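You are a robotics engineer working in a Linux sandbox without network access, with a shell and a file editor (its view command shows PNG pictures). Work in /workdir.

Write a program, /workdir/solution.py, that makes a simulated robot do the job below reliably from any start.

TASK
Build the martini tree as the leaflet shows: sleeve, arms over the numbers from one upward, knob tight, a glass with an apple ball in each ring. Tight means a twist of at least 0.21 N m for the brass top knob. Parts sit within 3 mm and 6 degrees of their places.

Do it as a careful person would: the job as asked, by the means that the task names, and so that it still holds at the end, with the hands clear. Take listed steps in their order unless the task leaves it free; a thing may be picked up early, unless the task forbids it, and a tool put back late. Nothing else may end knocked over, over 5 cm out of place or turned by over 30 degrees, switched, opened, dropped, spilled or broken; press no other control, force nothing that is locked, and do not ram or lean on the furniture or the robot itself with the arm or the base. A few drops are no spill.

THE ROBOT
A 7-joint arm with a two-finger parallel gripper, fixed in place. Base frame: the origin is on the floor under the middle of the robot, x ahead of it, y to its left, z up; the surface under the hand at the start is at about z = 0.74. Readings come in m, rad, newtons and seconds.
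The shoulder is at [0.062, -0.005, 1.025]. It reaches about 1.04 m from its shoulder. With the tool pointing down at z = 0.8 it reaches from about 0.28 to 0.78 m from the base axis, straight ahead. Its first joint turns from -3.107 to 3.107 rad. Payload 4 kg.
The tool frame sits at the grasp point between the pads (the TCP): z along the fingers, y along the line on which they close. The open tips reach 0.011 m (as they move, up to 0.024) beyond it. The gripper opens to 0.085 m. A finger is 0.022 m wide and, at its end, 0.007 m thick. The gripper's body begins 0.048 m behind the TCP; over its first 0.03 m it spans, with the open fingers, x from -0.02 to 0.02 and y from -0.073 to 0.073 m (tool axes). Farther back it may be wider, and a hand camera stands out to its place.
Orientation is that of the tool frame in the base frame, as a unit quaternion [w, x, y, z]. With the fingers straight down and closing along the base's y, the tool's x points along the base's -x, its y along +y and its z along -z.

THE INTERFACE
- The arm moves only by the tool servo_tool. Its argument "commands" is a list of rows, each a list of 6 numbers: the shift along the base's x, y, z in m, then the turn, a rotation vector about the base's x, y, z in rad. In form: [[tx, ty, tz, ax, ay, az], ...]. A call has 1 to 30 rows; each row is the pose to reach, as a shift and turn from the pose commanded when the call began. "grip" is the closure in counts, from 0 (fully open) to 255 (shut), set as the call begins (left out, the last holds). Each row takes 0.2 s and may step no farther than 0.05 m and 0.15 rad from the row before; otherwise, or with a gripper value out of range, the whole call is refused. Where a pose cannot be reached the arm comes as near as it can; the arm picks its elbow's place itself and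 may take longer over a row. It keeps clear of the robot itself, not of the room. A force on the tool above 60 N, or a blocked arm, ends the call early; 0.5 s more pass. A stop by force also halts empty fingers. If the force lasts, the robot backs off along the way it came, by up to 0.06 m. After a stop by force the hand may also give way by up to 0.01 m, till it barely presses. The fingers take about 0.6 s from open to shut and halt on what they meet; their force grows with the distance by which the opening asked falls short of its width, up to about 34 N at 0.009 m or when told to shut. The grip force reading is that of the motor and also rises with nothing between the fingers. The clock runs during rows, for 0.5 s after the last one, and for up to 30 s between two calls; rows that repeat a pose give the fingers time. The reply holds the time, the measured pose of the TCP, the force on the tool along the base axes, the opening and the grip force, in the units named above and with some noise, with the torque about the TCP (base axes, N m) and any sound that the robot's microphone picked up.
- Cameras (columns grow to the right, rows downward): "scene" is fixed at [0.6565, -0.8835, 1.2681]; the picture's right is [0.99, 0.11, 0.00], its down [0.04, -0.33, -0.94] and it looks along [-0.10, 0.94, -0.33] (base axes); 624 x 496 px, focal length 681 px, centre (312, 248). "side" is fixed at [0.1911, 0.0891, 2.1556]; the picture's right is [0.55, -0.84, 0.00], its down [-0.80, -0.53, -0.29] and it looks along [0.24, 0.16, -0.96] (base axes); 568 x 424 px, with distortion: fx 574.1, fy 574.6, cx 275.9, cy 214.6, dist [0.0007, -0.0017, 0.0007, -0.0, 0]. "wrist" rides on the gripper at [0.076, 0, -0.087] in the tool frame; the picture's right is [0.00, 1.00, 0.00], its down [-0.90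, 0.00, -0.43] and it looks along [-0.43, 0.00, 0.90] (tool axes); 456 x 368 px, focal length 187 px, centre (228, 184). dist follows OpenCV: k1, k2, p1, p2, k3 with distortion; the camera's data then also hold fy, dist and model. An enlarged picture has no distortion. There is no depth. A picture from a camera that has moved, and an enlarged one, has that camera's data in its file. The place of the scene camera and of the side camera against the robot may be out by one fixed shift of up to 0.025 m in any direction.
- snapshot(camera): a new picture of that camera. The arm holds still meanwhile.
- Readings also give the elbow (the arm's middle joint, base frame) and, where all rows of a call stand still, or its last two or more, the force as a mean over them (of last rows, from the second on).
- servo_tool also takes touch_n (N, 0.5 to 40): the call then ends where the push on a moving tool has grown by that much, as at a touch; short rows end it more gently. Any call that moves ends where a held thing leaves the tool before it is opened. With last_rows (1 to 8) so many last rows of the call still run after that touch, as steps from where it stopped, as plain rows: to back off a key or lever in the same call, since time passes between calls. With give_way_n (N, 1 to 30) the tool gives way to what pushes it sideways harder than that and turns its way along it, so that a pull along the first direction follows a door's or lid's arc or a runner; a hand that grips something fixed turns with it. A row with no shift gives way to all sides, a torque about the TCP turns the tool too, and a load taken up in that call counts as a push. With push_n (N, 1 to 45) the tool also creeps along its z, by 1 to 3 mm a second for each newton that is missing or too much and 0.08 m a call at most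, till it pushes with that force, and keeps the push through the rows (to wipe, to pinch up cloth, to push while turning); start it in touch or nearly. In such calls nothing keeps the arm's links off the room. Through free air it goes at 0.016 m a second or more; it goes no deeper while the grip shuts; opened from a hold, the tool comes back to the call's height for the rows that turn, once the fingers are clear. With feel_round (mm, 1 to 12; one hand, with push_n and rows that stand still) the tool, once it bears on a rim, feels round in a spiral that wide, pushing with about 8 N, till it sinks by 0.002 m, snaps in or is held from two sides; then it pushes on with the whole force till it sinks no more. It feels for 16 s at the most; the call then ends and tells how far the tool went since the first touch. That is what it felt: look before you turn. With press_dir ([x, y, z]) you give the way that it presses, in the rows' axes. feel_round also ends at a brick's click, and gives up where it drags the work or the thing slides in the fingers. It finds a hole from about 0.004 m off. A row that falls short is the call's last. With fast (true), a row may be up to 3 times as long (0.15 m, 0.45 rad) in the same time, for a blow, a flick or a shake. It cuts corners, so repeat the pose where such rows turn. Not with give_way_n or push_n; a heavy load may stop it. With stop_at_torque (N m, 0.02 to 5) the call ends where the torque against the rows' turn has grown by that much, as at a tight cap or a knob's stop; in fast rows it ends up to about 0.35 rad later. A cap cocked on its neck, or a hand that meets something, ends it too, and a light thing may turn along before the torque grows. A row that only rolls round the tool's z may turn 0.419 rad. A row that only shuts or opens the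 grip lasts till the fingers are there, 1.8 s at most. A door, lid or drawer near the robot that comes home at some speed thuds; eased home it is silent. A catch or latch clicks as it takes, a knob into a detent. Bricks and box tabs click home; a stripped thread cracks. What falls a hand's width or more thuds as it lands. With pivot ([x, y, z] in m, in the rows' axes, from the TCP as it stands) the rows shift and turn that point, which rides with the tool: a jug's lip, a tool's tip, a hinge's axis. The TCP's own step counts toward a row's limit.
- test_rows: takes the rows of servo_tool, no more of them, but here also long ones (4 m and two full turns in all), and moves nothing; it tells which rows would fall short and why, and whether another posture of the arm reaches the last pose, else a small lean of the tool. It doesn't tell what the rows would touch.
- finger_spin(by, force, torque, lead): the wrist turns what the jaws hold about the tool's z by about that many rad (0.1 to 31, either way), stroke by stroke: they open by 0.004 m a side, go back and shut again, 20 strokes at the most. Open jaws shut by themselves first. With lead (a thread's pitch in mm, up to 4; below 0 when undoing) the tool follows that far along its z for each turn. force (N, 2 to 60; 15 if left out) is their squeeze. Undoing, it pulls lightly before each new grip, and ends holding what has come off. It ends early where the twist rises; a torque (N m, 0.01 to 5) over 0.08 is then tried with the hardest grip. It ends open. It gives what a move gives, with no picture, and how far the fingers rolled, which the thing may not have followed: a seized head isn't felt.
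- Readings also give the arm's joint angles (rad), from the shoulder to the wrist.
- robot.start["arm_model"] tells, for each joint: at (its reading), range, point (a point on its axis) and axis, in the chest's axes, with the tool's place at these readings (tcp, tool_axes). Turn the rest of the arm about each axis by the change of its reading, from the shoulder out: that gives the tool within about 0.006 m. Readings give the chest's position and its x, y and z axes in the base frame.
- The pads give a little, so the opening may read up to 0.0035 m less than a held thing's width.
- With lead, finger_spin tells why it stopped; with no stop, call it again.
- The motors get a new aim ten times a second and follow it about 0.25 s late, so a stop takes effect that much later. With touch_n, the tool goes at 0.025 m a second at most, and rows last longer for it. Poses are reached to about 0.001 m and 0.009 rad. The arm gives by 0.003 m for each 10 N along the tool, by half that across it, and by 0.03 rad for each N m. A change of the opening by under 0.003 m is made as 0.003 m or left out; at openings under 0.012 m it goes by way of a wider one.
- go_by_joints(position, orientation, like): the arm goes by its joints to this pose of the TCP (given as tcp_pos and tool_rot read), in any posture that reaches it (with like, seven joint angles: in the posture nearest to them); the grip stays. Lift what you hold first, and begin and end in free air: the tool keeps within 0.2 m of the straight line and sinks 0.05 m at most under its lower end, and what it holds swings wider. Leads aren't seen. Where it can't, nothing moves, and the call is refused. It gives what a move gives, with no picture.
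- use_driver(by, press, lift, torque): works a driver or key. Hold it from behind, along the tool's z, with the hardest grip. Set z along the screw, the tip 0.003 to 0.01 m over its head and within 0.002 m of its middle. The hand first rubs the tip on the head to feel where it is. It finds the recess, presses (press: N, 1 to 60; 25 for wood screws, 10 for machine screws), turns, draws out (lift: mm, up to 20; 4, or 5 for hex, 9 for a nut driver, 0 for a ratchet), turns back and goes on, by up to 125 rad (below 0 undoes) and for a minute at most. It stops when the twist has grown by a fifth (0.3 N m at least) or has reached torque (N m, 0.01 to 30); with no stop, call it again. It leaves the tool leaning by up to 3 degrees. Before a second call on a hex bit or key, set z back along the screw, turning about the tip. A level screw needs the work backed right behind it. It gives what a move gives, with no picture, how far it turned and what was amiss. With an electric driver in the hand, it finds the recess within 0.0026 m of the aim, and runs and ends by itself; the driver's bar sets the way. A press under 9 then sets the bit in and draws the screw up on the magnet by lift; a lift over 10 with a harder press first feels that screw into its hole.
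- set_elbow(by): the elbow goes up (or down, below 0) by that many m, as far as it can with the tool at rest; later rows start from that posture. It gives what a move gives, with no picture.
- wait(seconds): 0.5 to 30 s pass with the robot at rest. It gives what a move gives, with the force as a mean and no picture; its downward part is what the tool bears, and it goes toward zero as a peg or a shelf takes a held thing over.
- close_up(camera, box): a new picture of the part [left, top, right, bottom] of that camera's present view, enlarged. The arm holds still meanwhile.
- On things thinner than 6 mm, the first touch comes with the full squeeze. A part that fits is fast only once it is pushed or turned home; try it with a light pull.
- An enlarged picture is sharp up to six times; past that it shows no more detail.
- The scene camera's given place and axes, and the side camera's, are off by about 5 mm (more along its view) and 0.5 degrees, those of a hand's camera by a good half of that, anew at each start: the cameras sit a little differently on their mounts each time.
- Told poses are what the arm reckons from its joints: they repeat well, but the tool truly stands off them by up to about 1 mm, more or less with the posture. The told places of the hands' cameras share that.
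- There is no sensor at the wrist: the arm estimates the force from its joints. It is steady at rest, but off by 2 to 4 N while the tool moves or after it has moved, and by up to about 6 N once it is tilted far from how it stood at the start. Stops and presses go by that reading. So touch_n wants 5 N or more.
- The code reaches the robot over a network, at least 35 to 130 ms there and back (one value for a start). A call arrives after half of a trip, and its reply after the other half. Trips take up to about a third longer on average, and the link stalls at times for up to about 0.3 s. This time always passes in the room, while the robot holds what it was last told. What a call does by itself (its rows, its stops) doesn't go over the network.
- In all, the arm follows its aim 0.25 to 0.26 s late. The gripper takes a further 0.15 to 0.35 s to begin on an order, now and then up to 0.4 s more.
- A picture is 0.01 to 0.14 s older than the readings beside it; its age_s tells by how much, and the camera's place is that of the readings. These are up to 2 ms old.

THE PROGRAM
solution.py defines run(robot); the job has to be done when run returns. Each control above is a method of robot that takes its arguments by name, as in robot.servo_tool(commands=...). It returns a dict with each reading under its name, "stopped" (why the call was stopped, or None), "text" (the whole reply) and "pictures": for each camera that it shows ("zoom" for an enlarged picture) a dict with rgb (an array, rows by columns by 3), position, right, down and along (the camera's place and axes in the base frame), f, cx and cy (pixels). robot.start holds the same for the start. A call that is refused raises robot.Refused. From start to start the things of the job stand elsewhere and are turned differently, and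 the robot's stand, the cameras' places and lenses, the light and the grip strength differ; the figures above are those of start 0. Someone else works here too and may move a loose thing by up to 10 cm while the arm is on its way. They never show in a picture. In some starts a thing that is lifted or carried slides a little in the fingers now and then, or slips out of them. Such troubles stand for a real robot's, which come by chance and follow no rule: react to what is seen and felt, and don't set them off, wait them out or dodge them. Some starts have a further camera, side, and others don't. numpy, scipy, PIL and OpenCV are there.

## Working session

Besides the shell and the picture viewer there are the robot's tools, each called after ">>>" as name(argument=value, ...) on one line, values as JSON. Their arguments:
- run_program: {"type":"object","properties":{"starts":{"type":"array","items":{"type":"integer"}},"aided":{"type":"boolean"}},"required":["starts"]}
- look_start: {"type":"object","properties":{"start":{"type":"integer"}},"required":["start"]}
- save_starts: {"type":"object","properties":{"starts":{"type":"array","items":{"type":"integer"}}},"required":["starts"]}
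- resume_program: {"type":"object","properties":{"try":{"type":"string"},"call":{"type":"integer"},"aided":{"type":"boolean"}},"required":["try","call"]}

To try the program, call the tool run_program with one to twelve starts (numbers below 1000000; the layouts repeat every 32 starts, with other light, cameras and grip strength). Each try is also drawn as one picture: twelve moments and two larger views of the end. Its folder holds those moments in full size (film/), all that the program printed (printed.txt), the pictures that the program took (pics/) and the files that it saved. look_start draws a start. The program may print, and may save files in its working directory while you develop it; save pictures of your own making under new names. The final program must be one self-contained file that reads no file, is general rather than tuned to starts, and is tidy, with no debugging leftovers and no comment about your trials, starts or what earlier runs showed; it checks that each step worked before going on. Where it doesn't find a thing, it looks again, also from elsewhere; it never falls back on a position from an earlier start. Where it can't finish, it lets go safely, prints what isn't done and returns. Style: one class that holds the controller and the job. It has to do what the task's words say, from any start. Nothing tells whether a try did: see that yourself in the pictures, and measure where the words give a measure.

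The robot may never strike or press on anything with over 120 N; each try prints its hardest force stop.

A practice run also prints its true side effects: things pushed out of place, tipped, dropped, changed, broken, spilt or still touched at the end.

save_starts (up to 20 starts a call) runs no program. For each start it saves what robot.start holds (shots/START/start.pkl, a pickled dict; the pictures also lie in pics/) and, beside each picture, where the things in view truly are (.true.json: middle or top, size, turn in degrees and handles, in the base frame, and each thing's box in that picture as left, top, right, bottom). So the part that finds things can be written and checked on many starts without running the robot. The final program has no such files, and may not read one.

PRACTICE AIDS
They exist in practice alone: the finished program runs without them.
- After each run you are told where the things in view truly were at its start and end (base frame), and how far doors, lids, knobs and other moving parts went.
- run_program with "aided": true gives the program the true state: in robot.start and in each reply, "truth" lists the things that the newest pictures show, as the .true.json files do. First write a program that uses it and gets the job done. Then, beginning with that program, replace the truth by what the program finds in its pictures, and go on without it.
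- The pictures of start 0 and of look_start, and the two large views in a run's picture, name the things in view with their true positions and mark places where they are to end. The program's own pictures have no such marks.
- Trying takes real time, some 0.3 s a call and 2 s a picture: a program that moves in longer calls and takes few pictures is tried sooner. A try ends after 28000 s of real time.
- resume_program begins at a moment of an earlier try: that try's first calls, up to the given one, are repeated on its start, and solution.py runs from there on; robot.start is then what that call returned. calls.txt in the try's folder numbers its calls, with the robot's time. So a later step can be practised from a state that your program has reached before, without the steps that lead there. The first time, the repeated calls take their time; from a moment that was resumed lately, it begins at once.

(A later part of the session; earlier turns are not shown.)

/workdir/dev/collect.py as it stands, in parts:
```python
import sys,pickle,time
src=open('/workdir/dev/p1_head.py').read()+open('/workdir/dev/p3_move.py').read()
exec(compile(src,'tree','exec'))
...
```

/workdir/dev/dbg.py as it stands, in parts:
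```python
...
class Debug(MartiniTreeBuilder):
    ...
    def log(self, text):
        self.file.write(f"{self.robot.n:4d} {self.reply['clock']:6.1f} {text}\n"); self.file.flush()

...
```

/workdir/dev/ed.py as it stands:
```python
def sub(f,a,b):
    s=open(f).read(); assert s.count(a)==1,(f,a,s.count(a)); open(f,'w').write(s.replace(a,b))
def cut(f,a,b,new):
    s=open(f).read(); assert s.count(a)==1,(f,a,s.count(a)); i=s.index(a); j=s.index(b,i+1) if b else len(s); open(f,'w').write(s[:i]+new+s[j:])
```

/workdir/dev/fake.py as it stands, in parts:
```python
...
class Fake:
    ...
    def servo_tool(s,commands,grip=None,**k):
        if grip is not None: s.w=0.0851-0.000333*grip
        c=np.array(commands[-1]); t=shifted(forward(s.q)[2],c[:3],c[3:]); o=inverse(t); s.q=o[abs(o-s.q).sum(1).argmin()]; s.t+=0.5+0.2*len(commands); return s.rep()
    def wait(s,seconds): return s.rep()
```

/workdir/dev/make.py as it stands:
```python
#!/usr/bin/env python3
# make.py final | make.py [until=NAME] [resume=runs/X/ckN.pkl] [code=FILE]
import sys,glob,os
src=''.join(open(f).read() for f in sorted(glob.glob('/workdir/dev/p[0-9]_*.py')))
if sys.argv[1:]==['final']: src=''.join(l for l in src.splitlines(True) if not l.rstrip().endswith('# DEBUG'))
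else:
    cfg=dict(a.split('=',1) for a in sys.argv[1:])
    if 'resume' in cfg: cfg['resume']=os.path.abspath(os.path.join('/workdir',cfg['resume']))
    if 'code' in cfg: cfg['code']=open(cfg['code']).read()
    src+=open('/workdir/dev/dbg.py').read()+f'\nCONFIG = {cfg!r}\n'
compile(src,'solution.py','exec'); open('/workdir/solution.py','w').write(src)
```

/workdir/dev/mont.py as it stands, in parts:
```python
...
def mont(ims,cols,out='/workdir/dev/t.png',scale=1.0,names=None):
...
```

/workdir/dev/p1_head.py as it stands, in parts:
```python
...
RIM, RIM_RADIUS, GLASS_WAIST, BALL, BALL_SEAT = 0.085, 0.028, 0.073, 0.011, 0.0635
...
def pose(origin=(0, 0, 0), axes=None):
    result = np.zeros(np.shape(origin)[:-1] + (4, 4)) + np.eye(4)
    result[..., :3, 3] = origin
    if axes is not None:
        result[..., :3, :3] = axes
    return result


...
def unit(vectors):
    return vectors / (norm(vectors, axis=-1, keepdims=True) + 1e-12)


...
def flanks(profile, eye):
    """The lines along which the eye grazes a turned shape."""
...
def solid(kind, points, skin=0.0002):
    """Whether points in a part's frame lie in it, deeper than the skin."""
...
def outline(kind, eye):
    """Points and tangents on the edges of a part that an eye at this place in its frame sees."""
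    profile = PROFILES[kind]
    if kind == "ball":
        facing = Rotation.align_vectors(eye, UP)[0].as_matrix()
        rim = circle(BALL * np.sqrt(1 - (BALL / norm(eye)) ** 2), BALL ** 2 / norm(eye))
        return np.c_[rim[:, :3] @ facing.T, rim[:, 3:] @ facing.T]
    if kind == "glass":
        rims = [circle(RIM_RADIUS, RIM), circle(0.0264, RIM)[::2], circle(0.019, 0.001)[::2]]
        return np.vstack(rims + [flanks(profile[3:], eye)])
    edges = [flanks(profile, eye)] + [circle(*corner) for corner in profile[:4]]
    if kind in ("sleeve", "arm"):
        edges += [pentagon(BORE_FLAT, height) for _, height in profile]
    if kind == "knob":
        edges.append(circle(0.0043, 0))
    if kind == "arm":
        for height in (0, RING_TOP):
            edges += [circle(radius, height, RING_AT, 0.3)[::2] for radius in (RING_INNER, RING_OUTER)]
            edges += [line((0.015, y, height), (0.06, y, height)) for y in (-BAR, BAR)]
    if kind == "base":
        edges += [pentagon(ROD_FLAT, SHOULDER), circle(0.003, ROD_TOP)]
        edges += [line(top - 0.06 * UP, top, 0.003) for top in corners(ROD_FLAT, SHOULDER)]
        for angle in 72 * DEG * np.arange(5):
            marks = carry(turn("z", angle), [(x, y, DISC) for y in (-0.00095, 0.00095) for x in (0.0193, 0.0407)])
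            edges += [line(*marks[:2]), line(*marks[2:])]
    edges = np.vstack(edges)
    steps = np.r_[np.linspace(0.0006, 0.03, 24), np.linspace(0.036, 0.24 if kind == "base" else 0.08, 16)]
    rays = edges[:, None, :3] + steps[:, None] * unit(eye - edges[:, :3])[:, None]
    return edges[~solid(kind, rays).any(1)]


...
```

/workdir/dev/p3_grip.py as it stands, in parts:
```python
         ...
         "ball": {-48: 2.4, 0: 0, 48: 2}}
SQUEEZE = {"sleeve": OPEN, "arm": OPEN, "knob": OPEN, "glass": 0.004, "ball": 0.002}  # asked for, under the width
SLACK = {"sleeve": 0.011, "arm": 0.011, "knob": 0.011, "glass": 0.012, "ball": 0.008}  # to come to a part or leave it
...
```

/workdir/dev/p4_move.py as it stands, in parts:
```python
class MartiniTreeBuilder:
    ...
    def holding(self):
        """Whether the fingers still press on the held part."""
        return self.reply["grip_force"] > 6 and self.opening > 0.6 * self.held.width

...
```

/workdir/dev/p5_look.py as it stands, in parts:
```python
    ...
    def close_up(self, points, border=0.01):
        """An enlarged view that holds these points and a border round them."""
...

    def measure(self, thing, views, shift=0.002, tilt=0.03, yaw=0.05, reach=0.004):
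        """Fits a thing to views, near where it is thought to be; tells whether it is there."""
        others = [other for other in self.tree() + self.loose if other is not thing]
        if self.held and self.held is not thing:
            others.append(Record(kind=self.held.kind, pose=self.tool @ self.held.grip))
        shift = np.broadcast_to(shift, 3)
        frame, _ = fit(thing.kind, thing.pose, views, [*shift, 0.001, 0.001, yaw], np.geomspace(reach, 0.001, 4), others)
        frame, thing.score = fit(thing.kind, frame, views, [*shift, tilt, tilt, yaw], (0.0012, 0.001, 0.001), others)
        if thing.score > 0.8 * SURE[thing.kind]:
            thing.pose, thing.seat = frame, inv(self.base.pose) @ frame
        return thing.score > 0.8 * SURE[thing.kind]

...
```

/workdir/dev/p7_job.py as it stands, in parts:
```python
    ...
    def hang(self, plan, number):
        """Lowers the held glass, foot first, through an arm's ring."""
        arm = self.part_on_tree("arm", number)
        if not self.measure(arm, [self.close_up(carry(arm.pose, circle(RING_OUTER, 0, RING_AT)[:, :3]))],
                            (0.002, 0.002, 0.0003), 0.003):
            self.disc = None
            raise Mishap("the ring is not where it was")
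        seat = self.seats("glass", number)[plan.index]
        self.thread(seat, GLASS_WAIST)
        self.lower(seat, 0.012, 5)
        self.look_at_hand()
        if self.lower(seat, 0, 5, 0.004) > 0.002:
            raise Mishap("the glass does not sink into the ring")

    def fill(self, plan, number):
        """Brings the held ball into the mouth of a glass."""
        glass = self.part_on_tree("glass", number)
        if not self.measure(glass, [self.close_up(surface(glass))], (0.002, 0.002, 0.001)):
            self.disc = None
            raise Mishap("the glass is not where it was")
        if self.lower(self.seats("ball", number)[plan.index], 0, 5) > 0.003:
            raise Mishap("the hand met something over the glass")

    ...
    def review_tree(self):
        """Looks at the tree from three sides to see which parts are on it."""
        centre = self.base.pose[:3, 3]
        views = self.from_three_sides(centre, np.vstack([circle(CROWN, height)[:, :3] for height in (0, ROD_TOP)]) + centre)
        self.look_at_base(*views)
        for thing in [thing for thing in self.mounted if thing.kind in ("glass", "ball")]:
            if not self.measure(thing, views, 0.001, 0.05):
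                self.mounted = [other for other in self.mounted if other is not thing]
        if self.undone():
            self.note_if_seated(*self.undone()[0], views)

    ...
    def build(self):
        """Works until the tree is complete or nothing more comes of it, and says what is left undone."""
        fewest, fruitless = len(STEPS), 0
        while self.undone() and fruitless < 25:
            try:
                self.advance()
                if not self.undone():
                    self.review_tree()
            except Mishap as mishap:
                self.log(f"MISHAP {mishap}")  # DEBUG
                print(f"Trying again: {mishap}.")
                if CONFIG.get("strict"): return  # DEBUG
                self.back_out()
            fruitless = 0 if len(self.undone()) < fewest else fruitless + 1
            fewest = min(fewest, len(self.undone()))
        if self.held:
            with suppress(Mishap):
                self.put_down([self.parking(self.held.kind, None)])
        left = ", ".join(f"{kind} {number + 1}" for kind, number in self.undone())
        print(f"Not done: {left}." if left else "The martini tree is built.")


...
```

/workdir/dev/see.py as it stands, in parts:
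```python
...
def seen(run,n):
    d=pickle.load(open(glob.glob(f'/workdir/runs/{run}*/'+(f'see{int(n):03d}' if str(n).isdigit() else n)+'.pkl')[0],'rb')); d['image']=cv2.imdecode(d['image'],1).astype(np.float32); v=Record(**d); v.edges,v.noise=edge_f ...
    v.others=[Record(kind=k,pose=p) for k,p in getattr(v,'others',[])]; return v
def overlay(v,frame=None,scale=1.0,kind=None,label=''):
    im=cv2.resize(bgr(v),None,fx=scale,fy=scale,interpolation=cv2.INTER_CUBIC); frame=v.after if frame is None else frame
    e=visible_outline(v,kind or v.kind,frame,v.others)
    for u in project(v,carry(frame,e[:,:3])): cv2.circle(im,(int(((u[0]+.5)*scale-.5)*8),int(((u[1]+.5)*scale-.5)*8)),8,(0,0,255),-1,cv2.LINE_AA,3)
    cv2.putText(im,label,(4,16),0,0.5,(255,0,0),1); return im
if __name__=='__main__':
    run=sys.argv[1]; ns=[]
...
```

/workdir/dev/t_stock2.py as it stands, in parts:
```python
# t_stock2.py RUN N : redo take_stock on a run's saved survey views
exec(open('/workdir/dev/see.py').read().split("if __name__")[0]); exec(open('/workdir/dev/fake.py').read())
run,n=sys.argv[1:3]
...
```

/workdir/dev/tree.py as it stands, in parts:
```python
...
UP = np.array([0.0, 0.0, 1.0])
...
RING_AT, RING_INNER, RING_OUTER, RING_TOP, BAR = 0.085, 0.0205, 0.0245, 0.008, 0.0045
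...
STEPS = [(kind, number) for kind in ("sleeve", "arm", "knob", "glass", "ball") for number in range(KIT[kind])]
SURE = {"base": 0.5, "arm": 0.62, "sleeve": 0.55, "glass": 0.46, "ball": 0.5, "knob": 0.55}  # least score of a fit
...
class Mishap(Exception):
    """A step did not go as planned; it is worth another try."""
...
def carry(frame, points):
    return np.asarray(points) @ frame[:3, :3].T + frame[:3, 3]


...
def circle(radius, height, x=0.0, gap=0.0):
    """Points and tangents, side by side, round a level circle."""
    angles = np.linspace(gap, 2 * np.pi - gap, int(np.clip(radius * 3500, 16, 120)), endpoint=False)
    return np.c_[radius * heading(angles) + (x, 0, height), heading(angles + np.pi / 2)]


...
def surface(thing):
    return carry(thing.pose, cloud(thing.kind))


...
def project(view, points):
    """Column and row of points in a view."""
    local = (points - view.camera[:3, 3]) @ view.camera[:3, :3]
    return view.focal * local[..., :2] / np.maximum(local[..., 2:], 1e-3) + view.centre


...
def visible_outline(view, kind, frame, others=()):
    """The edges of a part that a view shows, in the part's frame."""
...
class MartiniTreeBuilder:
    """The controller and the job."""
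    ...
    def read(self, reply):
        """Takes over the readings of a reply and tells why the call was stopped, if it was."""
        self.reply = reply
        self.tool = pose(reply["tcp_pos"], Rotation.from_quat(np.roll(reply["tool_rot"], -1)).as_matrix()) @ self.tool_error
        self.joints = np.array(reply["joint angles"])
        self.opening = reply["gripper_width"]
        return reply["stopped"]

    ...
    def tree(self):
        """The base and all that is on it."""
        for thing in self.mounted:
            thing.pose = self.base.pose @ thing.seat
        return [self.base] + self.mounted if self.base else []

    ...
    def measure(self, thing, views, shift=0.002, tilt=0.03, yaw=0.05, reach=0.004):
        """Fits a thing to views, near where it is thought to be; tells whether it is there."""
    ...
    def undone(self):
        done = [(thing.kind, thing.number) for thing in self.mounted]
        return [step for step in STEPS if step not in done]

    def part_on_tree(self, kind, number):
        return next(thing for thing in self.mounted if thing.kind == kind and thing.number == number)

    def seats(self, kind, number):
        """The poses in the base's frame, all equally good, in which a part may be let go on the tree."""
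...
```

View /workdir/dev/t.png

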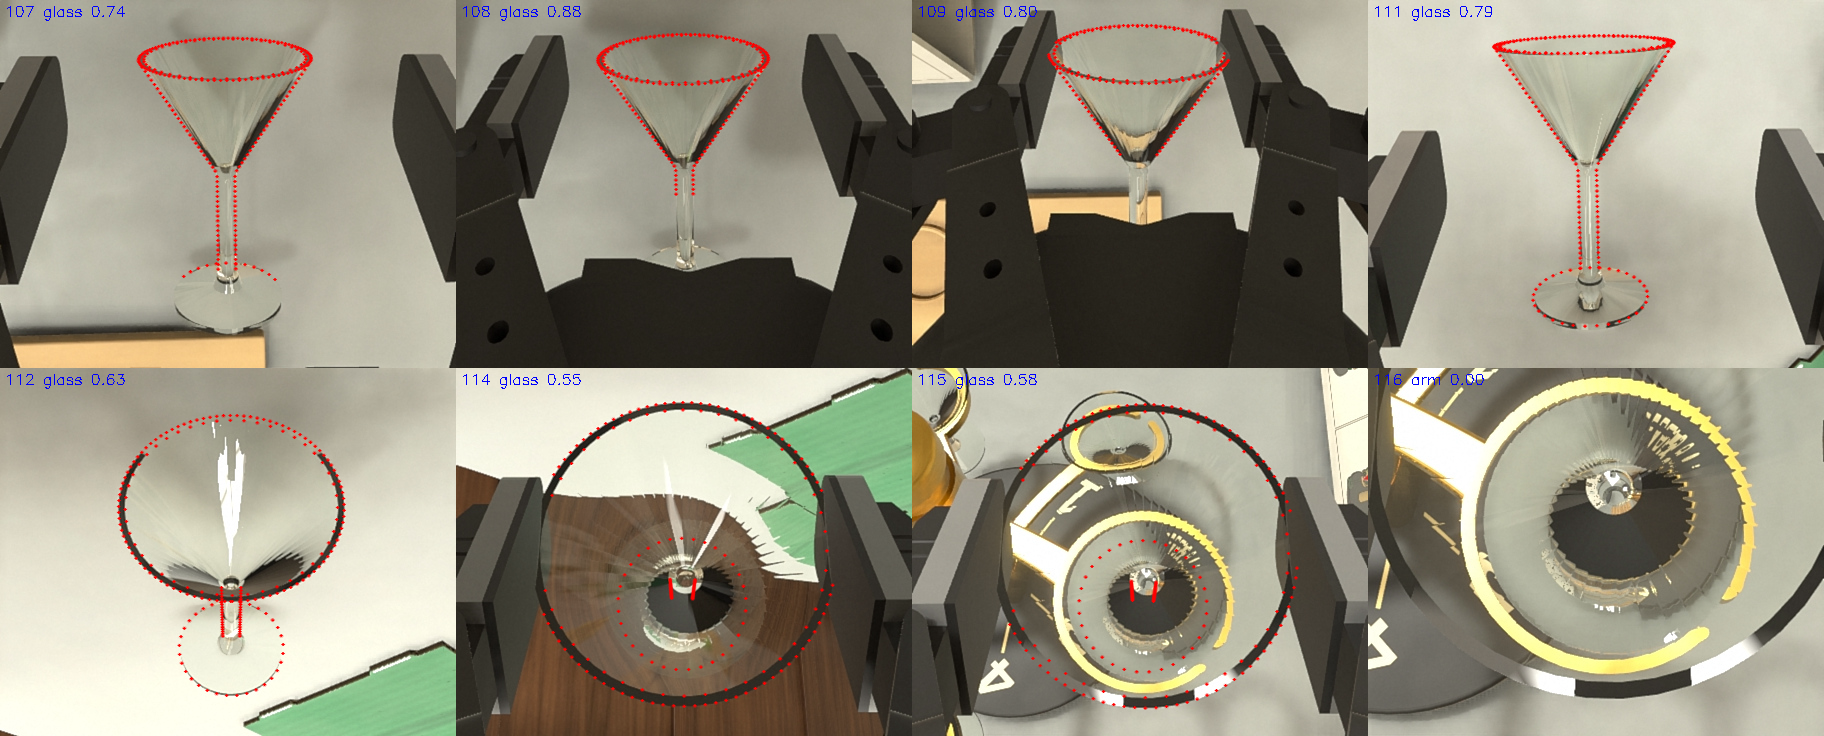

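```bash
cd /workdir/dev; cat > t_apex.py <<'E'
exec(open('/workdir/dev/see.py').read().split("if __name__")[0])
ims=[]
for n in (77,83,84,85,89,98,112,113,114,115,108,111):
    v=seen('017_start20',n); c=project(v,carry(v.after,0.047*UP)); S=6*0.0+ 130/(v.focal*0.006/norm(carry(v.after,0.047*UP)-v.camera[:3,3]))
    M=np.array([[S,0,200-S*c[0]],[0,S,200-S*c[1]]]); im=cv2.warpAffine(bgr(v),M,(400,400),flags=cv2.INTER_CUBIC)
    for (r,z,col) in ((0.003,0.045,(0,0,255)),(0.002,0.047,(255,0,0))):
        for u in project(v,carry(v.after,circle(r,z)[:,:3])): cv2.circle(im,tuple((S*(u-c)+200).astype(int).tolist()),2,col,-1)
    cv2.putText(im,str(n),(4,16),0,0.6,(255,0,0),2); ims.append(im)
mont(ims,4)
E
python t_apex.py
```

```text
(no output)
```

View /workdir/dev/t.png

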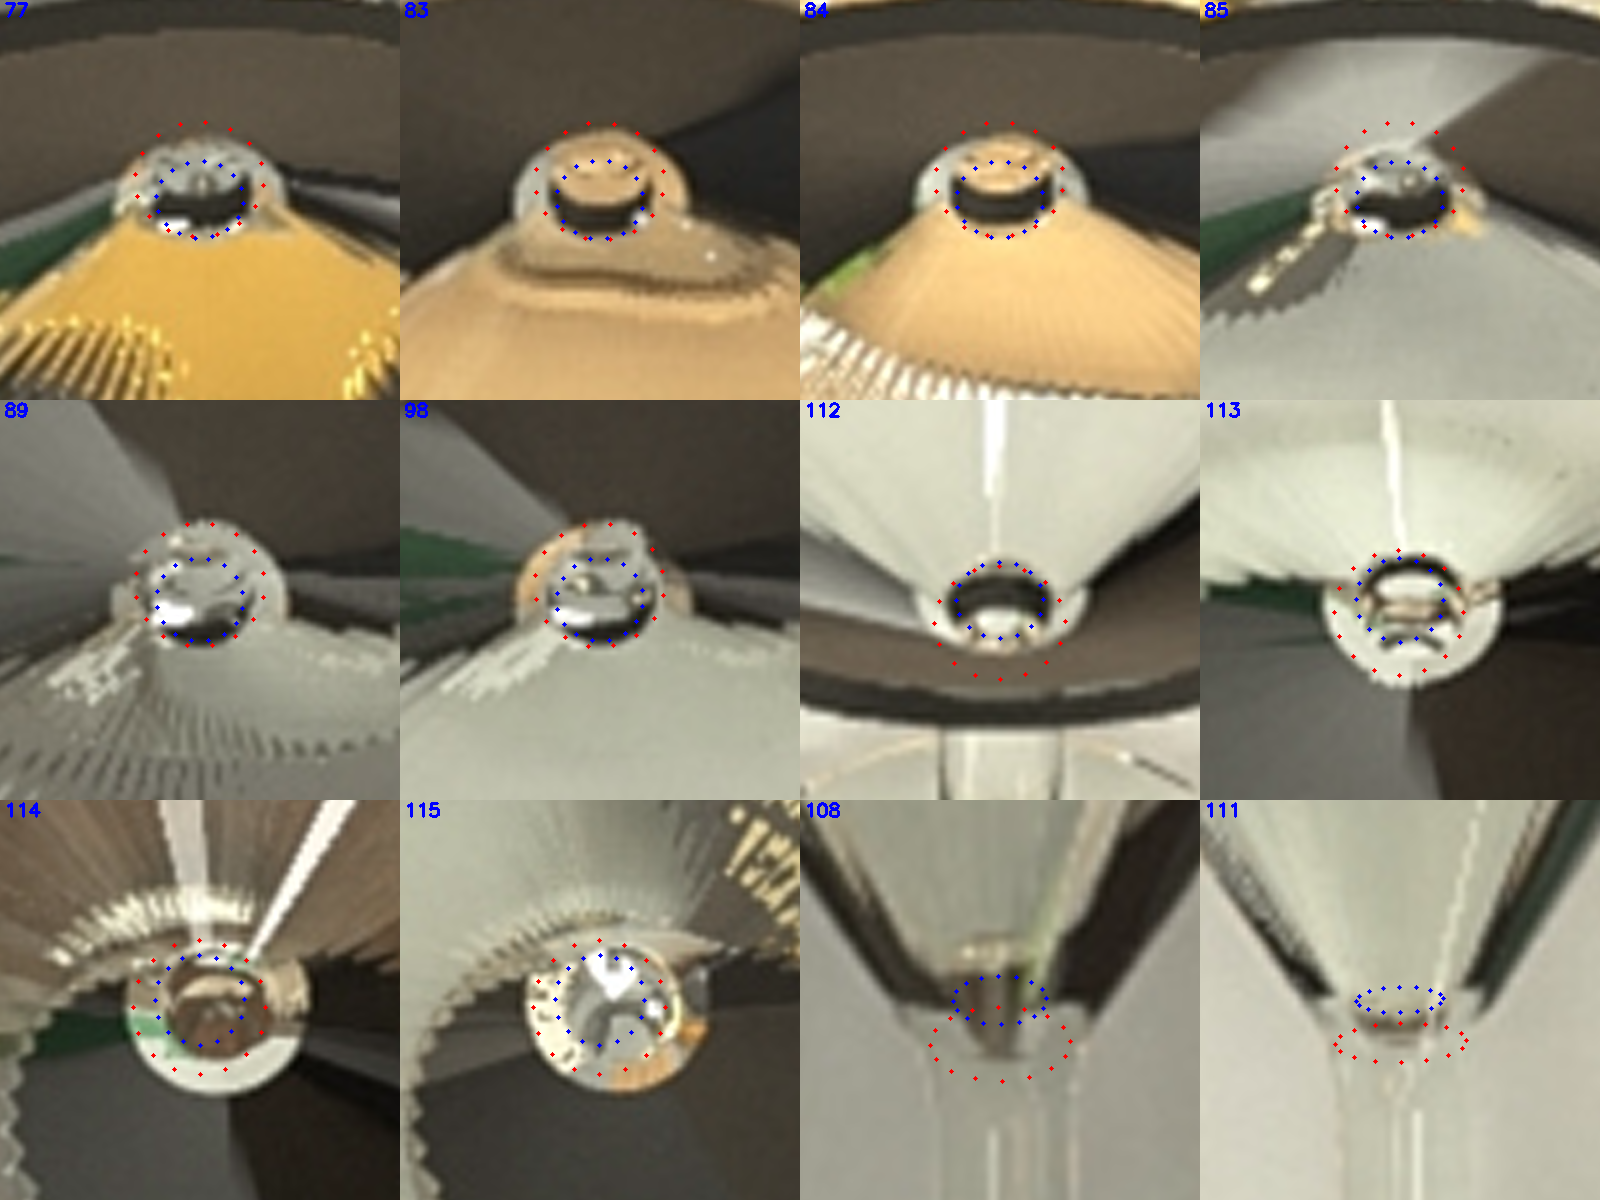

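```bash
cd /workdir/dev; python - <<'E'
from ed import *
cut('p1_head.py','''    if kind == "glass":
        rims =''','''    if kind in ("sleeve", "arm"):
        edges += [pentagon''','''    if kind == "glass":
        edges = [circle(0.019, 0.001), flanks(profile[3:5], eye)]
        unhidden = [circle(RIM_RADIUS, RIM), circle(0.0264, RIM)[::2], flanks(profile[4:], eye)]
        if eye[2] - 0.047 > 0.9 * norm(eye[:2]):  # the bottom of the bowl shows
            unhidden += [circle(0.0041, 0.0466), circle(0.0022, 0.0467)]
    else:
        edges, unhidden = [flanks(profile, eye)] + [circle(*corner) for corner in profile[:4]], []
''')
sub('p1_head.py','''    steps = np.r_[np.linspace(0.0006, 0.03, 24), np.linspace(0.036, 0.24 if kind == "base" else 0.08, 16)]
    rays = edges[:, None, :3] + steps[:, None] * unit(eye - edges[:, :3])[:, None]
    return edges[~solid(kind, rays).any(1)]
''','''    steps = np.r_[np.linspace(0.0006, 0.03, 24), np.linspace(0.036, 0.24 if kind == "base" else 0.09, 18)]
    rays = edges[:, None, :3] + steps[:, None] * unit(eye - edges[:, :3])[:, None]
    return np.vstack([edges[~solid(kind, rays).any(1)]] + unhidden)
''')
E
cat > t_re.py <<'E'
# t_re.py RUN n.. : redo measure on saved views with the present code
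exec(open('/workdir/dev/see.py').read().split("if __name__")[0])
run=sys.argv[1]; ns=[]
for a in sys.argv[2:]: ns+=list(range(int(a.split('-')[0]),int(a.split('-')[-1])+1))
ims=[]
for n in ns:
    v=seen(run,n); b=Record(tree=lambda:v.others,loose=[],held=None,base=Record(pose=np.eye(4))); t=Record(kind=v.kind,pose=v.before)
    MartiniTreeBuilder.measure(b,t,[v],*v.args[0],**v.args[1]); print(n,v.kind,f'{v.score:.2f} -> {t.score:.2f}',(t.pose[:3,3]-v.after[:3,3])*1000,f'tilt {np.degrees(np.arccos(min(1,t.pose[2,2]))):.1f}')
    ims.append(overlay(v,t.pose,label=f'{n} {t.score:.2f}'))
mont(ims[:12],4)
E
export OMP_NUM_THREADS=1; python t_re.py 017_start20 75 77-79 82-85 87-89 106-115; (python t_stock.py 0 3 5 9 12 > /tmp/a.txt &  python t_stock.py 14 17 20 24 25 27 > /tmp/b.txt; wait); cat /tmp/a.txt /tmp/b.txt | sed 's/ a0[^ ]*//g; s/ b0[^ ]*//g'
```

```text
75 glass 0.66 -> 0.72 [-0.047 -0.802 -0.316] tilt 0.5
77 glass 0.64 -> 0.72 [-0.025 -0.06  -0.024] tilt 0.4
78 glass 0.57 -> 0.64 [-0.096  0.011  0.005] tilt 0.2
79 glass 0.62 -> 0.75 [ 0.076  0.018 -0.   ] tilt 0.2
82 glass 0.66 -> 0.78 [-0.048 -0.08  -0.002] tilt 0.2
83 glass 0.61 -> 0.76 [0.035 0.041 0.011] tilt 0.1
84 glass 0.66 -> 0.73 [0.355 0.494 0.234] tilt 0.3
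85 glass 0.63 -> 0.69 [-0.133 -0.071 -0.032] tilt 0.6
87 glass 0.63 -> 0.70 [ 0.006 -0.068 -0.041] tilt 0.2
88 glass 0.56 -> 0.65 [-0.049  0.029  0.012] tilt 0.2
89 glass 0.69 -> 0.82 [-0.048 -0.033 -0.014] tilt 0.3
106 glass 0.68 -> 0.80 [ 0.535 -0.879 -0.286] tilt 0.8
107 glass 0.74 -> 0.74 [ 0.057  0.008 -0.143] tilt 83.3
108 glass 0.88 -> 0.87 [-0.001 -0.001 -0.002] tilt 83.2
109 glass 0.80 -> 0.79 [-0.006 -0.001 -0.005] tilt 83.3
110 glass 0.80 -> 0.80 [-0.01   0.005 -0.017] tilt 83.9
111 glass 0.79 -> 0.80 [-0.01   0.033 -1.634] tilt 83.6
112 glass 0.63 -> 0.65 [-0.022 -0.01   0.05 ] tilt 83.7
113 glass 0.69 -> 0.83 [1.159 0.002 0.184] tilt 83.5
114 glass 0.55 -> 0.84 [1.888 0.07  0.924] tilt 84.2
115 glass 0.58 -> 0.73 [ 0.995  1.562 -0.12 ] tilt 1.2
0 17 31 8412 s0.90[3] g0.80[2] g0.78[2] g0.77[3] g0.76[2] g0.65[3] k0.86
3 17 31 11403 s0.79[2] g0.82[1] g0.79[1] g0.78[3] g0.62[2] g0.55[1]<84 k0.60<92
5 17 32 9059 s0.82[2] g0.73[2] g0.70[2] g0.69[3] g0.69[3] g0.57[3] k0.72
9 17 30 8354 s0.90[2] g0.80[2] g0.80[1] g0.74[1] g0.73[2]<83 g0.71[1]<84 k0.81
12 17 30 8760 s0.85[2]<90 g0.79[2] g0.77[3] g0.74[2] g0.71[2]<82 g0.67[2] k0.83<145
14 17 32 8740 s0.83[1]<90 g0.74[2] g0.72[1] g0.72[1] g0.66[1]<82 g0.56[2] k0.83
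17 17 31 8470 s0.71[4]<91 g0.80[1] g0.72[2] g0.71[2] g0.71[2]<84 g0.61[3] k0.76
20 17 39 4988 s0.91[2] g0.81[2] g0.79[3] g0.76[2] g0.74[2] g0.60[2]<82 k0.86
24 17 33 8682 s0.85[1]<90 g0.81[2] g0.79[2] g0.79[2] g0.70[1]<83 g0.60[2] k0.79
25 16 33 8357 s0.68[2]<90 g0.67[3] g0.66[2] g0.61[3] g0.60[2]<85 g0.55[2]
27 17 31 8412 s0.84[1]<90 g0.79[3] g0.79[3] g0.77[3] g0.75[3] g0.73[3]<81 k0.71<93
```

```bash
cd /workdir/dev; python - <<'E'
from ed import *
cut('p7_job.py','''        arm = self.part_on_tree("arm", number)
        if not self.measure(arm''','''        seat = self.seats("glass"''','''        arm = self.part_on_tree("arm", number)
        view = self.close_up(carry(arm.pose, circle(RING_OUTER, 0, RING_AT)[:, :3]))
        if self.is_gone(arm, [view], (0.002, 0.002, 0.0003), 0.003):
            self.disc = None
            raise Mishap("the ring is not where it was")
''')
sub('p7_job.py','''        if not self.measure(glass, [self.close_up(surface(glass))], (0.002, 0.002, 0.001)):''','''        if self.is_gone(glass, [self.close_up(surface(glass))], (0.002, 0.002, 0.001)):''')
sub('p7_job.py','''        for thing in [thing for thing in self.mounted if thing.kind in ("glass", "ball")]:
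            if not self.measure(thing, views, 0.001, 0.05):
                self.mounted = [other for other in self.mounted if other is not thing]
''','''        for thing in self.tree()[1:]:
            if thing.kind == "arm":
                self.measure(thing, views, (0.0005, 0.0005, 0.0003), 0.003, reach=0.006)
            if thing.kind in ("glass", "ball") and self.is_gone(thing, views, 0.001, 0.05):
                self.mounted = [other for other in self.mounted if other is not thing]
''')
sub('p7_job.py','''                if not self.undone():
                    self.review_tree()
''','''                if len(self.undone()) < fewest and self.mounted[-1].kind in ("knob",) or not self.undone():
                    self.review_tree()
''')
sub('p7_job.py','''        fewest, fruitless = len(STEPS), 0''','''        fewest, fruitless = len(self.undone()), 0''')
cut('p5_look.py','''    def measure(self, thing''','''        shift = np.broadcast''','''    def all_but(self, thing):
        """The things that may hide this one."""
        in_the_hand = [Record(kind=self.held.kind, pose=self.tool @ self.held.grip)] if self.held else []
        return [other for other in self.tree() + self.loose if other is not thing] + in_the_hand * (self.held is not thing)

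    def is_gone(self, thing, views, *spreads, **more):
        """Measures a thing that the views should show well; tells whether they show that it is not there."""
        shown = sum(len(visible_outline(view, thing.kind, thing.pose, self.all_but(thing))) for view in views)
        return shown > 25 and not self.measure(thing, views, *spreads, **more) and thing.score < 0.6 * SURE[thing.kind]

    def measure(self, thing, views, shift=0.002, tilt=0.03, yaw=0.05, reach=0.004):
        """Fits a thing to views, near where it is thought to be; tells whether it is there."""
        others = self.all_but(thing)
''')
sub('t_re.py',"b=Record(tree=lambda:v.others,","b=Record(all_but=lambda t:v.others,")
E
cd ..; python dev/make.py strict=1 resume=runs/017_start20/ck512.pkl
```

```text
(no output)
```

>>> resume_program(try="017_start20", call=512)

```text
start 20: the program ran to its end; ended at 826 s after 29 calls; force stops 0; side effects: mt ball4 is still touched; picture: runs/018_start20/film.png
truly, at the start (base frame, m): martini tree base middle [0.319, 0.493, 0.858], turned 180.0 degrees; long brass sleeve middle [0.13, 0.641, 0.783], turned -94.0 degrees; brass tree arm middle [-0.026, 0.621, 0.762], turned 136.0 degrees; tasting glass middle [0.515, 0.436, 0.79], turned -47.0 degrees; apple ball middle [0.369, 0.259, 0.759], turned 49.0 degrees; brass tree arm middle [0.017, 0.666, 0.762], turned 136.0 degrees; tasting glass middle [0.453, 0.378, 0.79], turned -47.0 degrees; apple ball middle [0.452, 0.218, 0.759], turned 146.0 degrees; brass tree arm middle [0.059, 0.711, 0.762], turned 136.0 degrees; tasting glass middle [0.391, 0.32, 0.79], turned -47.0 degrees; apple ball middle [0.406, 0.173, 0.759], turned 143.0 degrees; brass tree arm middle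 [0.102, 0.756, 0.762], turned 136.0 degrees; tasting glass middle [0.67, 0.413, 0.763], turned 40.0 degrees; apple ball middle [0.424, 0.292, 0.759], turned 156.0 degrees; brass tree arm middle [0.183, 0.872, 0.759], turned 67.0 degrees; tasting glass middle [0.514, 0.313, 0.79], turned -47.0 degrees
truly, at the end (base frame, m): martini tree base middle [0.319, 0.493, 0.858], turned 180.0 degrees; long brass sleeve middle [0.32, 0.493, 0.789], turned -126.0 degrees; brass tree arm middle [0.347, 0.455, 0.922], turned -54.0 degrees; tasting glass middle [0.369, 0.424, 0.885], turned -33.0 degrees; apple ball middle [0.369, 0.259, 0.759], turned 49.0 degrees; brass tree arm middle [0.364, 0.508, 0.95], turned 18.0 degrees; tasting glass middle [0.32, 0.578, 0.8], turned 14.0 degrees; apple ball middle [0.452, 0.218, 0.759], turned 146.0 degrees; brass tree arm middle [0.291, 0.455, 0.894], turned -126.0 degrees; tasting glass middle [0.269, 0.425, 0.856], turned -21.0 degrees; apple ball middle [0.406, 0.173, 0.759], turned 143.0 degrees; brass tree arm middle [0.274, 0.508, 0.866], turned 161.0 degrees; tasting glass middle [0.4, 0.519, 0.912], turned 123.0 degrees; apple ball middle [0.424, 0.292, 0.759], turned 156.0 degrees; brass tree arm middle [0.32, 0.541, 0.838], turned 89.0 degrees; tasting glass middle [0.239, 0.52, 0.828], turned -4.0 degrees
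Trying again: the ball has slipped out of the fingers.
real 36 cpu 2 calls 541
```

```bash
cd /workdir; grep -v "go_by_joints\|WATCH" runs/018_start20/log.txt | cut -c1-190; python dev/see.py 018_start20 116-122
```

```text
 512  792.2 CHECKPOINT ck512 STEP glass 4 held glass real 0 cpu 1
 518  800.5 SEE 115 glass(held) 0.74  d[ 0.3 -0.1  1. ] r[ 0.8 -1.   0.1] at[401.2 517.9 967.1] tilt 1.2
 520  800.5   servo_tool [  0.4   0.7 -22.3 -12.5  15.6  -0. ] {'touch_n': 6} -> p[ 406.3  512.1 1037.9] F[ 1.4  1.1 -1. ] T[18. -3. 18.] w54.2/18
 521  802.3 SEE 116 glass(held) 0.77  d[ 0.1 -0.1  0.7] r[-0.  -0.1  0. ] at[399.9 517.5 945.1] tilt 0.3
 522  802.3   servo_tool [  0.1  -0.  -19.6   0.8   2.6  -0.6] {'touch_n': 5} -> p[ 407.2  512.8 1018.4] F[ 1.2  0.7 -0.2] T[-3.  5. 16.] w54.2/18
 523  804.6   servo_tool [ -0.1  -0.3 -45.9   0.3   1.1  -0.5] {'touch_n': 5} -> p[406.8 511.3 972.8] F[ 1.7 -0.9 -0.9] T[33.  2.  9.] w54.2/18
 524  807.2 SEE 117 glass(held) 0.74  d[-0.3 -0.3 -0.8] r[ 0.   0.2 -0.1] at[399.9 516.5 879.2] tilt 0.1
 525  807.2   servo_tool [  0.2   0.5 -11.2  -0.4  -2.8   1.1] {'touch_n': 5} -> p[406.4 512.7 962.8] F[ 0.1 -0.8  2.1] T[30.  6. 10.] w54.2/18
 526  808.7   servo_tool [0. 0. 0. 0. 0. 0.] {'grip': 51} -> p[407.5 512.  961.1] F[ 0.9 -0.4  0.5] T[27. -7. -1.] w68.3/0
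 527  809.8   servo_tool [ 37.1 -35.9  47.7  -0.6  -1.   -0.2] {} -> p[ 443.8  476.3 1009.4] F[ 0.4  1.  -0.9] T[15.  4.  0.] w68.3/0
 528  811.8 SEE 118 glass 0.78  d[-0.5  0.7  1.1] r[0.1 0.1 0. ] at[399.5 518.2 868.9] tilt 0.1
 528  811.8 CHECKPOINT ck528 STEP ball 0  real 23 cpu 1
 528  811.8 PICK ball at [501.2 240.7 758.2] cost 0.5 lean -0 
 532  816.3   servo_tool [0. 0. 0. 0. 0. 0.] {'grip': 165} -> p[498.8 240.7 859.9] F[ 1.7  2.  -1. ] T[-8.  6. 13.] w30.4/0
 533  817.6 SEE 119 ball 0.76  d[-0.6  0.3 -0.6] r[0. 0. 0.] at[405.4 171.7 757.5] tilt 0.5
 533  817.6 SEE 120 ball 0.77  d[-0.4  0.3 -1.6] r[0. 0. 0.] at[451.7 216.1 756.6] tilt 1.6
 535  817.6 SEE 121 ball 0.78  d[-0.1  0.6 -1.1] r[ 0. -0. -0.] at[501.1 241.2 757.1] tilt 0.7
 536  817.6   servo_tool [  0.6   0.6 -56.4  -4.9  -2.4  -3.4] {'touch_n': 8} -> p[499.6 241.  803.2] F[ 1.1  1.2 -0.3] T[-3.  1. 13.] w30.4/0
 538  820.9 SEE 122 ball 0.77  d[ 0.1 -0.1  0.2] r[ 0. -0.  0.] at[501.2 241.1 757.3] tilt 0.7
 539  820.9   servo_tool [  0.2   0.2 -24.7   1.4   0.1  -0.4] {'touch_n': 8} -> p[499.3 241.4 778.6] F[ 0.7  1.1 -0.4] T[-3.  1.  9.] w30.4/0
 540  822.8   servo_tool [0. 0. 0. 0. 0. 0.] {'grip': 195} -> p[499.3 241.4 778.7] F[ 0.7  1.1 -0.4] T[-5.  0.  9.] w21.7/9
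 541  823.8   servo_tool [-0.7 -0.6 79.9 -3.3 -0.2 -5.2] {} -> p[498.7 240.6 858.4] F[ 0.6  2.5 -1.9] T[-19.  -7.   2.] w22.0/3
 541  825.9 MISHAP the ball has slipped out of the fingers
```

View /workdir/dev/t.png

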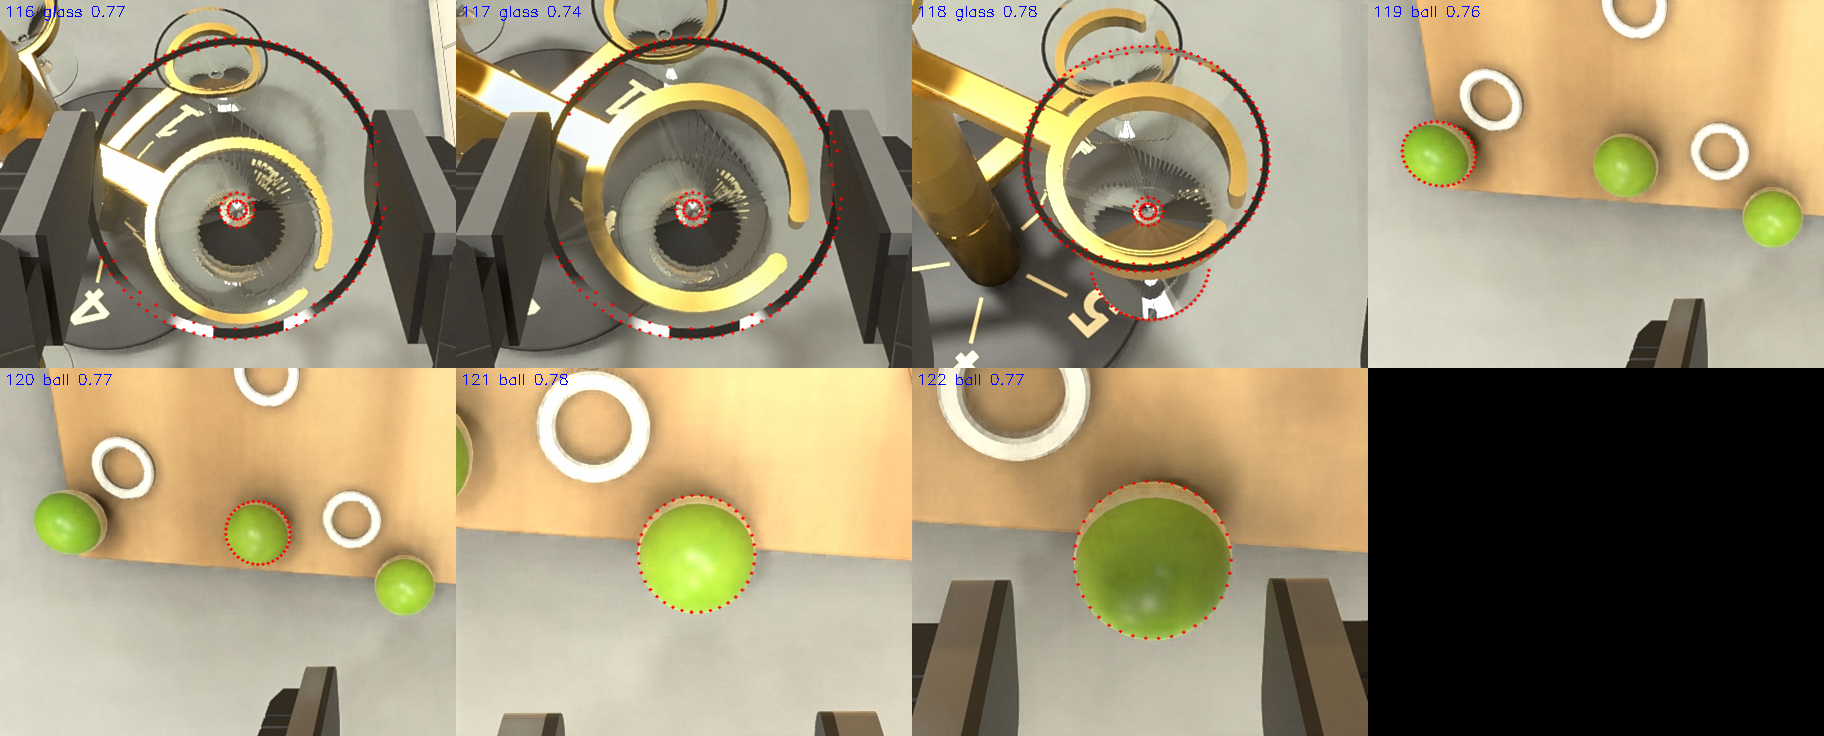

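```bash
cd /workdir; cat > dev/x2.py <<'E'
for g in (198,201,204,207,210,216,225,255):
    b.read(b.robot.servo_tool(commands=[[0.0]*6]*3, grip=g)); b.read(b.robot.wait(seconds=2)); b.log(f"{g} {b.opening*1000:.2f} {b.reply['grip_force']:.1f}")
E
python dev/make.py resume=runs/018_start20/ck528.pkl code=dev/x2.py
```

```text
(no output)
```

>>> resume_program(try="018_start20", call=541)

```text
start 20: the program ran to its end; ended at 856 s after 16 calls; force stops 0; side effects: mt ball4 is still touched; picture: runs/019_start20/film.png
truly, at the start (base frame, m): martini tree base middle [0.319, 0.493, 0.858], turned 180.0 degrees; long brass sleeve middle [0.13, 0.641, 0.783], turned -94.0 degrees; brass tree arm middle [-0.026, 0.621, 0.762], turned 136.0 degrees; tasting glass middle [0.515, 0.436, 0.79], turned -47.0 degrees; apple ball middle [0.369, 0.259, 0.759], turned 49.0 degrees; brass tree arm middle [0.017, 0.666, 0.762], turned 136.0 degrees; tasting glass middle [0.453, 0.378, 0.79], turned -47.0 degrees; apple ball middle [0.452, 0.218, 0.759], turned 146.0 degrees; brass tree arm middle [0.059, 0.711, 0.762], turned 136.0 degrees; tasting glass middle [0.391, 0.32, 0.79], turned -47.0 degrees; apple ball middle [0.406, 0.173, 0.759], turned 143.0 degrees; brass tree arm middle [0.102, 0.756, 0.762], turned 136.0 degrees; tasting glass middle [0.67, 0.413, 0.763], turned 40.0 degrees; apple ball middle [0.424, 0.292, 0.759], turned 156.0 degrees; brass tree arm middle [0.183, 0.872, 0.759], turned 67.0 degrees; tasting glass middle [0.514, 0.313, 0.79], turned -47.0 degrees
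truly, at the end (base frame, m): martini tree base middle [0.319, 0.493, 0.858], turned 180.0 degrees; long brass sleeve middle [0.32, 0.493, 0.789], turned -126.0 degrees; brass tree arm middle [0.347, 0.455, 0.922], turned -54.0 degrees; tasting glass middle [0.369, 0.424, 0.885], turned -33.0 degrees; apple ball middle [0.369, 0.259, 0.759], turned 49.0 degrees; brass tree arm middle [0.364, 0.508, 0.95], turned 18.0 degrees; tasting glass middle [0.32, 0.578, 0.8], turned 14.0 degrees; apple ball middle [0.452, 0.218, 0.759], turned 146.0 degrees; brass tree arm middle [0.291, 0.455, 0.894], turned -126.0 degrees; tasting glass middle [0.269, 0.425, 0.856], turned -21.0 degrees; apple ball middle [0.406, 0.173, 0.759], turned 143.0 degrees; brass tree arm middle [0.274, 0.508, 0.866], turned 161.0 degrees; tasting glass middle [0.4, 0.519, 0.912], turned 123.0 degrees; apple ball middle [0.424, 0.292, 0.759], turned 156.0 degrees; brass tree arm middle [0.32, 0.541, 0.838], turned 89.0 degrees; tasting glass middle [0.239, 0.52, 0.828], turned -4.0 degrees
real 25 cpu 1 calls 544
```

```bash
cd /workdir; cut -c1-200 runs/019_start20/log.txt
```

```text
 529  825.9   servo_tool [0. 0. 0. 0. 0. 0.] {'grip': 198} -> p[498.8 240.5 858.6] F[ 0.6  2.6 -1.8] T[-19.  -8.   3.] w21.7/6
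 530  829.8 198 21.70 6.0
 531  829.8   servo_tool [0. 0. 0. 0. 0. 0.] {'grip': 201} -> p[498.8 240.5 858.6] F[ 0.6  2.5 -1.7] T[-19.  -8.   3.] w21.7/9
 532  833.5 201 21.70 9.2
 533  833.5   servo_tool [0. 0. 0. 0. 0. 0.] {'grip': 204} -> p[498.8 240.5 858.6] F[ 0.6  2.5 -1.8] T[-19.  -7.   3.] w21.7/12
 534  837.2 204 21.70 12.4
 535  837.2   servo_tool [0. 0. 0. 0. 0. 0.] {'grip': 207} -> p[498.8 240.5 858.6] F[ 0.6  2.6 -1.7] T[-19.  -8.   2.] w21.7/14
 536  840.9 207 21.70 14.7
 537  840.9   servo_tool [0. 0. 0. 0. 0. 0.] {'grip': 210} -> p[498.8 240.5 858.6] F[ 0.7  2.5 -1.8] T[-19.  -7.   3.] w21.7/15
 538  844.6 210 21.70 14.5
 539  844.6   servo_tool [0. 0. 0. 0. 0. 0.] {'grip': 216} -> p[498.8 240.5 858.6] F[ 0.7  2.6 -1.8] T[-19.  -7.   3.] w21.7/24
 540  848.3 216 21.70 24.0
 541  848.3   servo_tool [0. 0. 0. 0. 0. 0.] {'grip': 225} -> p[498.8 240.5 858.6] F[ 0.6  2.6 -1.8] T[-20.  -9.   3.] w21.7/24
 542  852.0 225 21.70 23.9
 543  852.0   servo_tool [0. 0. 0. 0. 0. 0.] {'grip': 255} -> p[498.8 240.5 858.6] F[ 0.6  2.6 -1.7] T[-19.  -9.   3.] w21.7/24
 544  855.6 255 21.70 23.5
```

```bash
cd /workdir/dev; python - <<'E'
from ed import *
sub('p3_grip.py','"ball": 0.002}','"ball": 0.0035}')
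sub('p4_move.py','self.reply["grip_force"] > 6','self.reply["grip_force"] > 2')
E
cd ..; python dev/make.py resume=runs/018_start20/ck528.pkl
```

```text
(no output)
```

>>> resume_program(try="018_start20", call=528)

```text
start 20: the program ran to its end; ended at 1060 s after 223 calls; force stops 0; side effects: none; picture: runs/020_start20/film.png
truly, at the start (base frame, m): martini tree base middle [0.319, 0.493, 0.858], turned 180.0 degrees; long brass sleeve middle [0.13, 0.641, 0.783], turned -94.0 degrees; brass tree arm middle [-0.026, 0.621, 0.762], turned 136.0 degrees; tasting glass middle [0.515, 0.436, 0.79], turned -47.0 degrees; apple ball middle [0.369, 0.259, 0.759], turned 49.0 degrees; brass tree arm middle [0.017, 0.666, 0.762], turned 136.0 degrees; tasting glass middle [0.453, 0.378, 0.79], turned -47.0 degrees; apple ball middle [0.452, 0.218, 0.759], turned 146.0 degrees; brass tree arm middle [0.059, 0.711, 0.762], turned 136.0 degrees; tasting glass middle [0.391, 0.32, 0.79], turned -47.0 degrees; apple ball middle [0.406, 0.173, 0.759], turned 143.0 degrees; brass tree arm middle [0.102, 0.756, 0.762], turned 136.0 degrees; tasting glass middle [0.67, 0.413, 0.763], turned 40.0 degrees; apple ball middle [0.424, 0.292, 0.759], turned 156.0 degrees; brass tree arm middle [0.183, 0.872, 0.759], turned 67.0 degrees; tasting glass middle [0.514, 0.313, 0.79], turned -47.0 degrees
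truly, at the end (base frame, m): martini tree base middle [0.319, 0.493, 0.858], turned 180.0 degrees; long brass sleeve middle [0.32, 0.493, 0.789], turned -126.0 degrees; brass tree arm middle [0.347, 0.455, 0.922], turned -54.0 degrees; tasting glass middle [0.369, 0.424, 0.885], turned -33.0 degrees; apple ball middle [0.369, 0.424, 0.908], turned 69.0 degrees; brass tree arm middle [0.364, 0.508, 0.95], turned 18.0 degrees; tasting glass middle [0.32, 0.578, 0.8], turned 14.0 degrees; apple ball middle [0.269, 0.425, 0.879], turned -174.0 degrees; brass tree arm middle [0.291, 0.455, 0.894], turned -126.0 degrees; tasting glass middle [0.269, 0.425, 0.856], turned -21.0 degrees; apple ball middle [0.239, 0.52, 0.851], turned -166.0 degrees; brass tree arm middle [0.274, 0.508, 0.866], turned 161.0 degrees; tasting glass middle [0.4, 0.519, 0.912], turned 122.0 degrees; apple ball middle [0.4, 0.519, 0.935], turned 166.0 degrees; brass tree arm middle [0.32, 0.541, 0.838], turned 89.0 degrees; tasting glass middle [0.239, 0.52, 0.828], turned -4.0 degrees
Trying again: found no ball that can be gripped.
The martini tree is built.
real 208 cpu 22 calls 751
```

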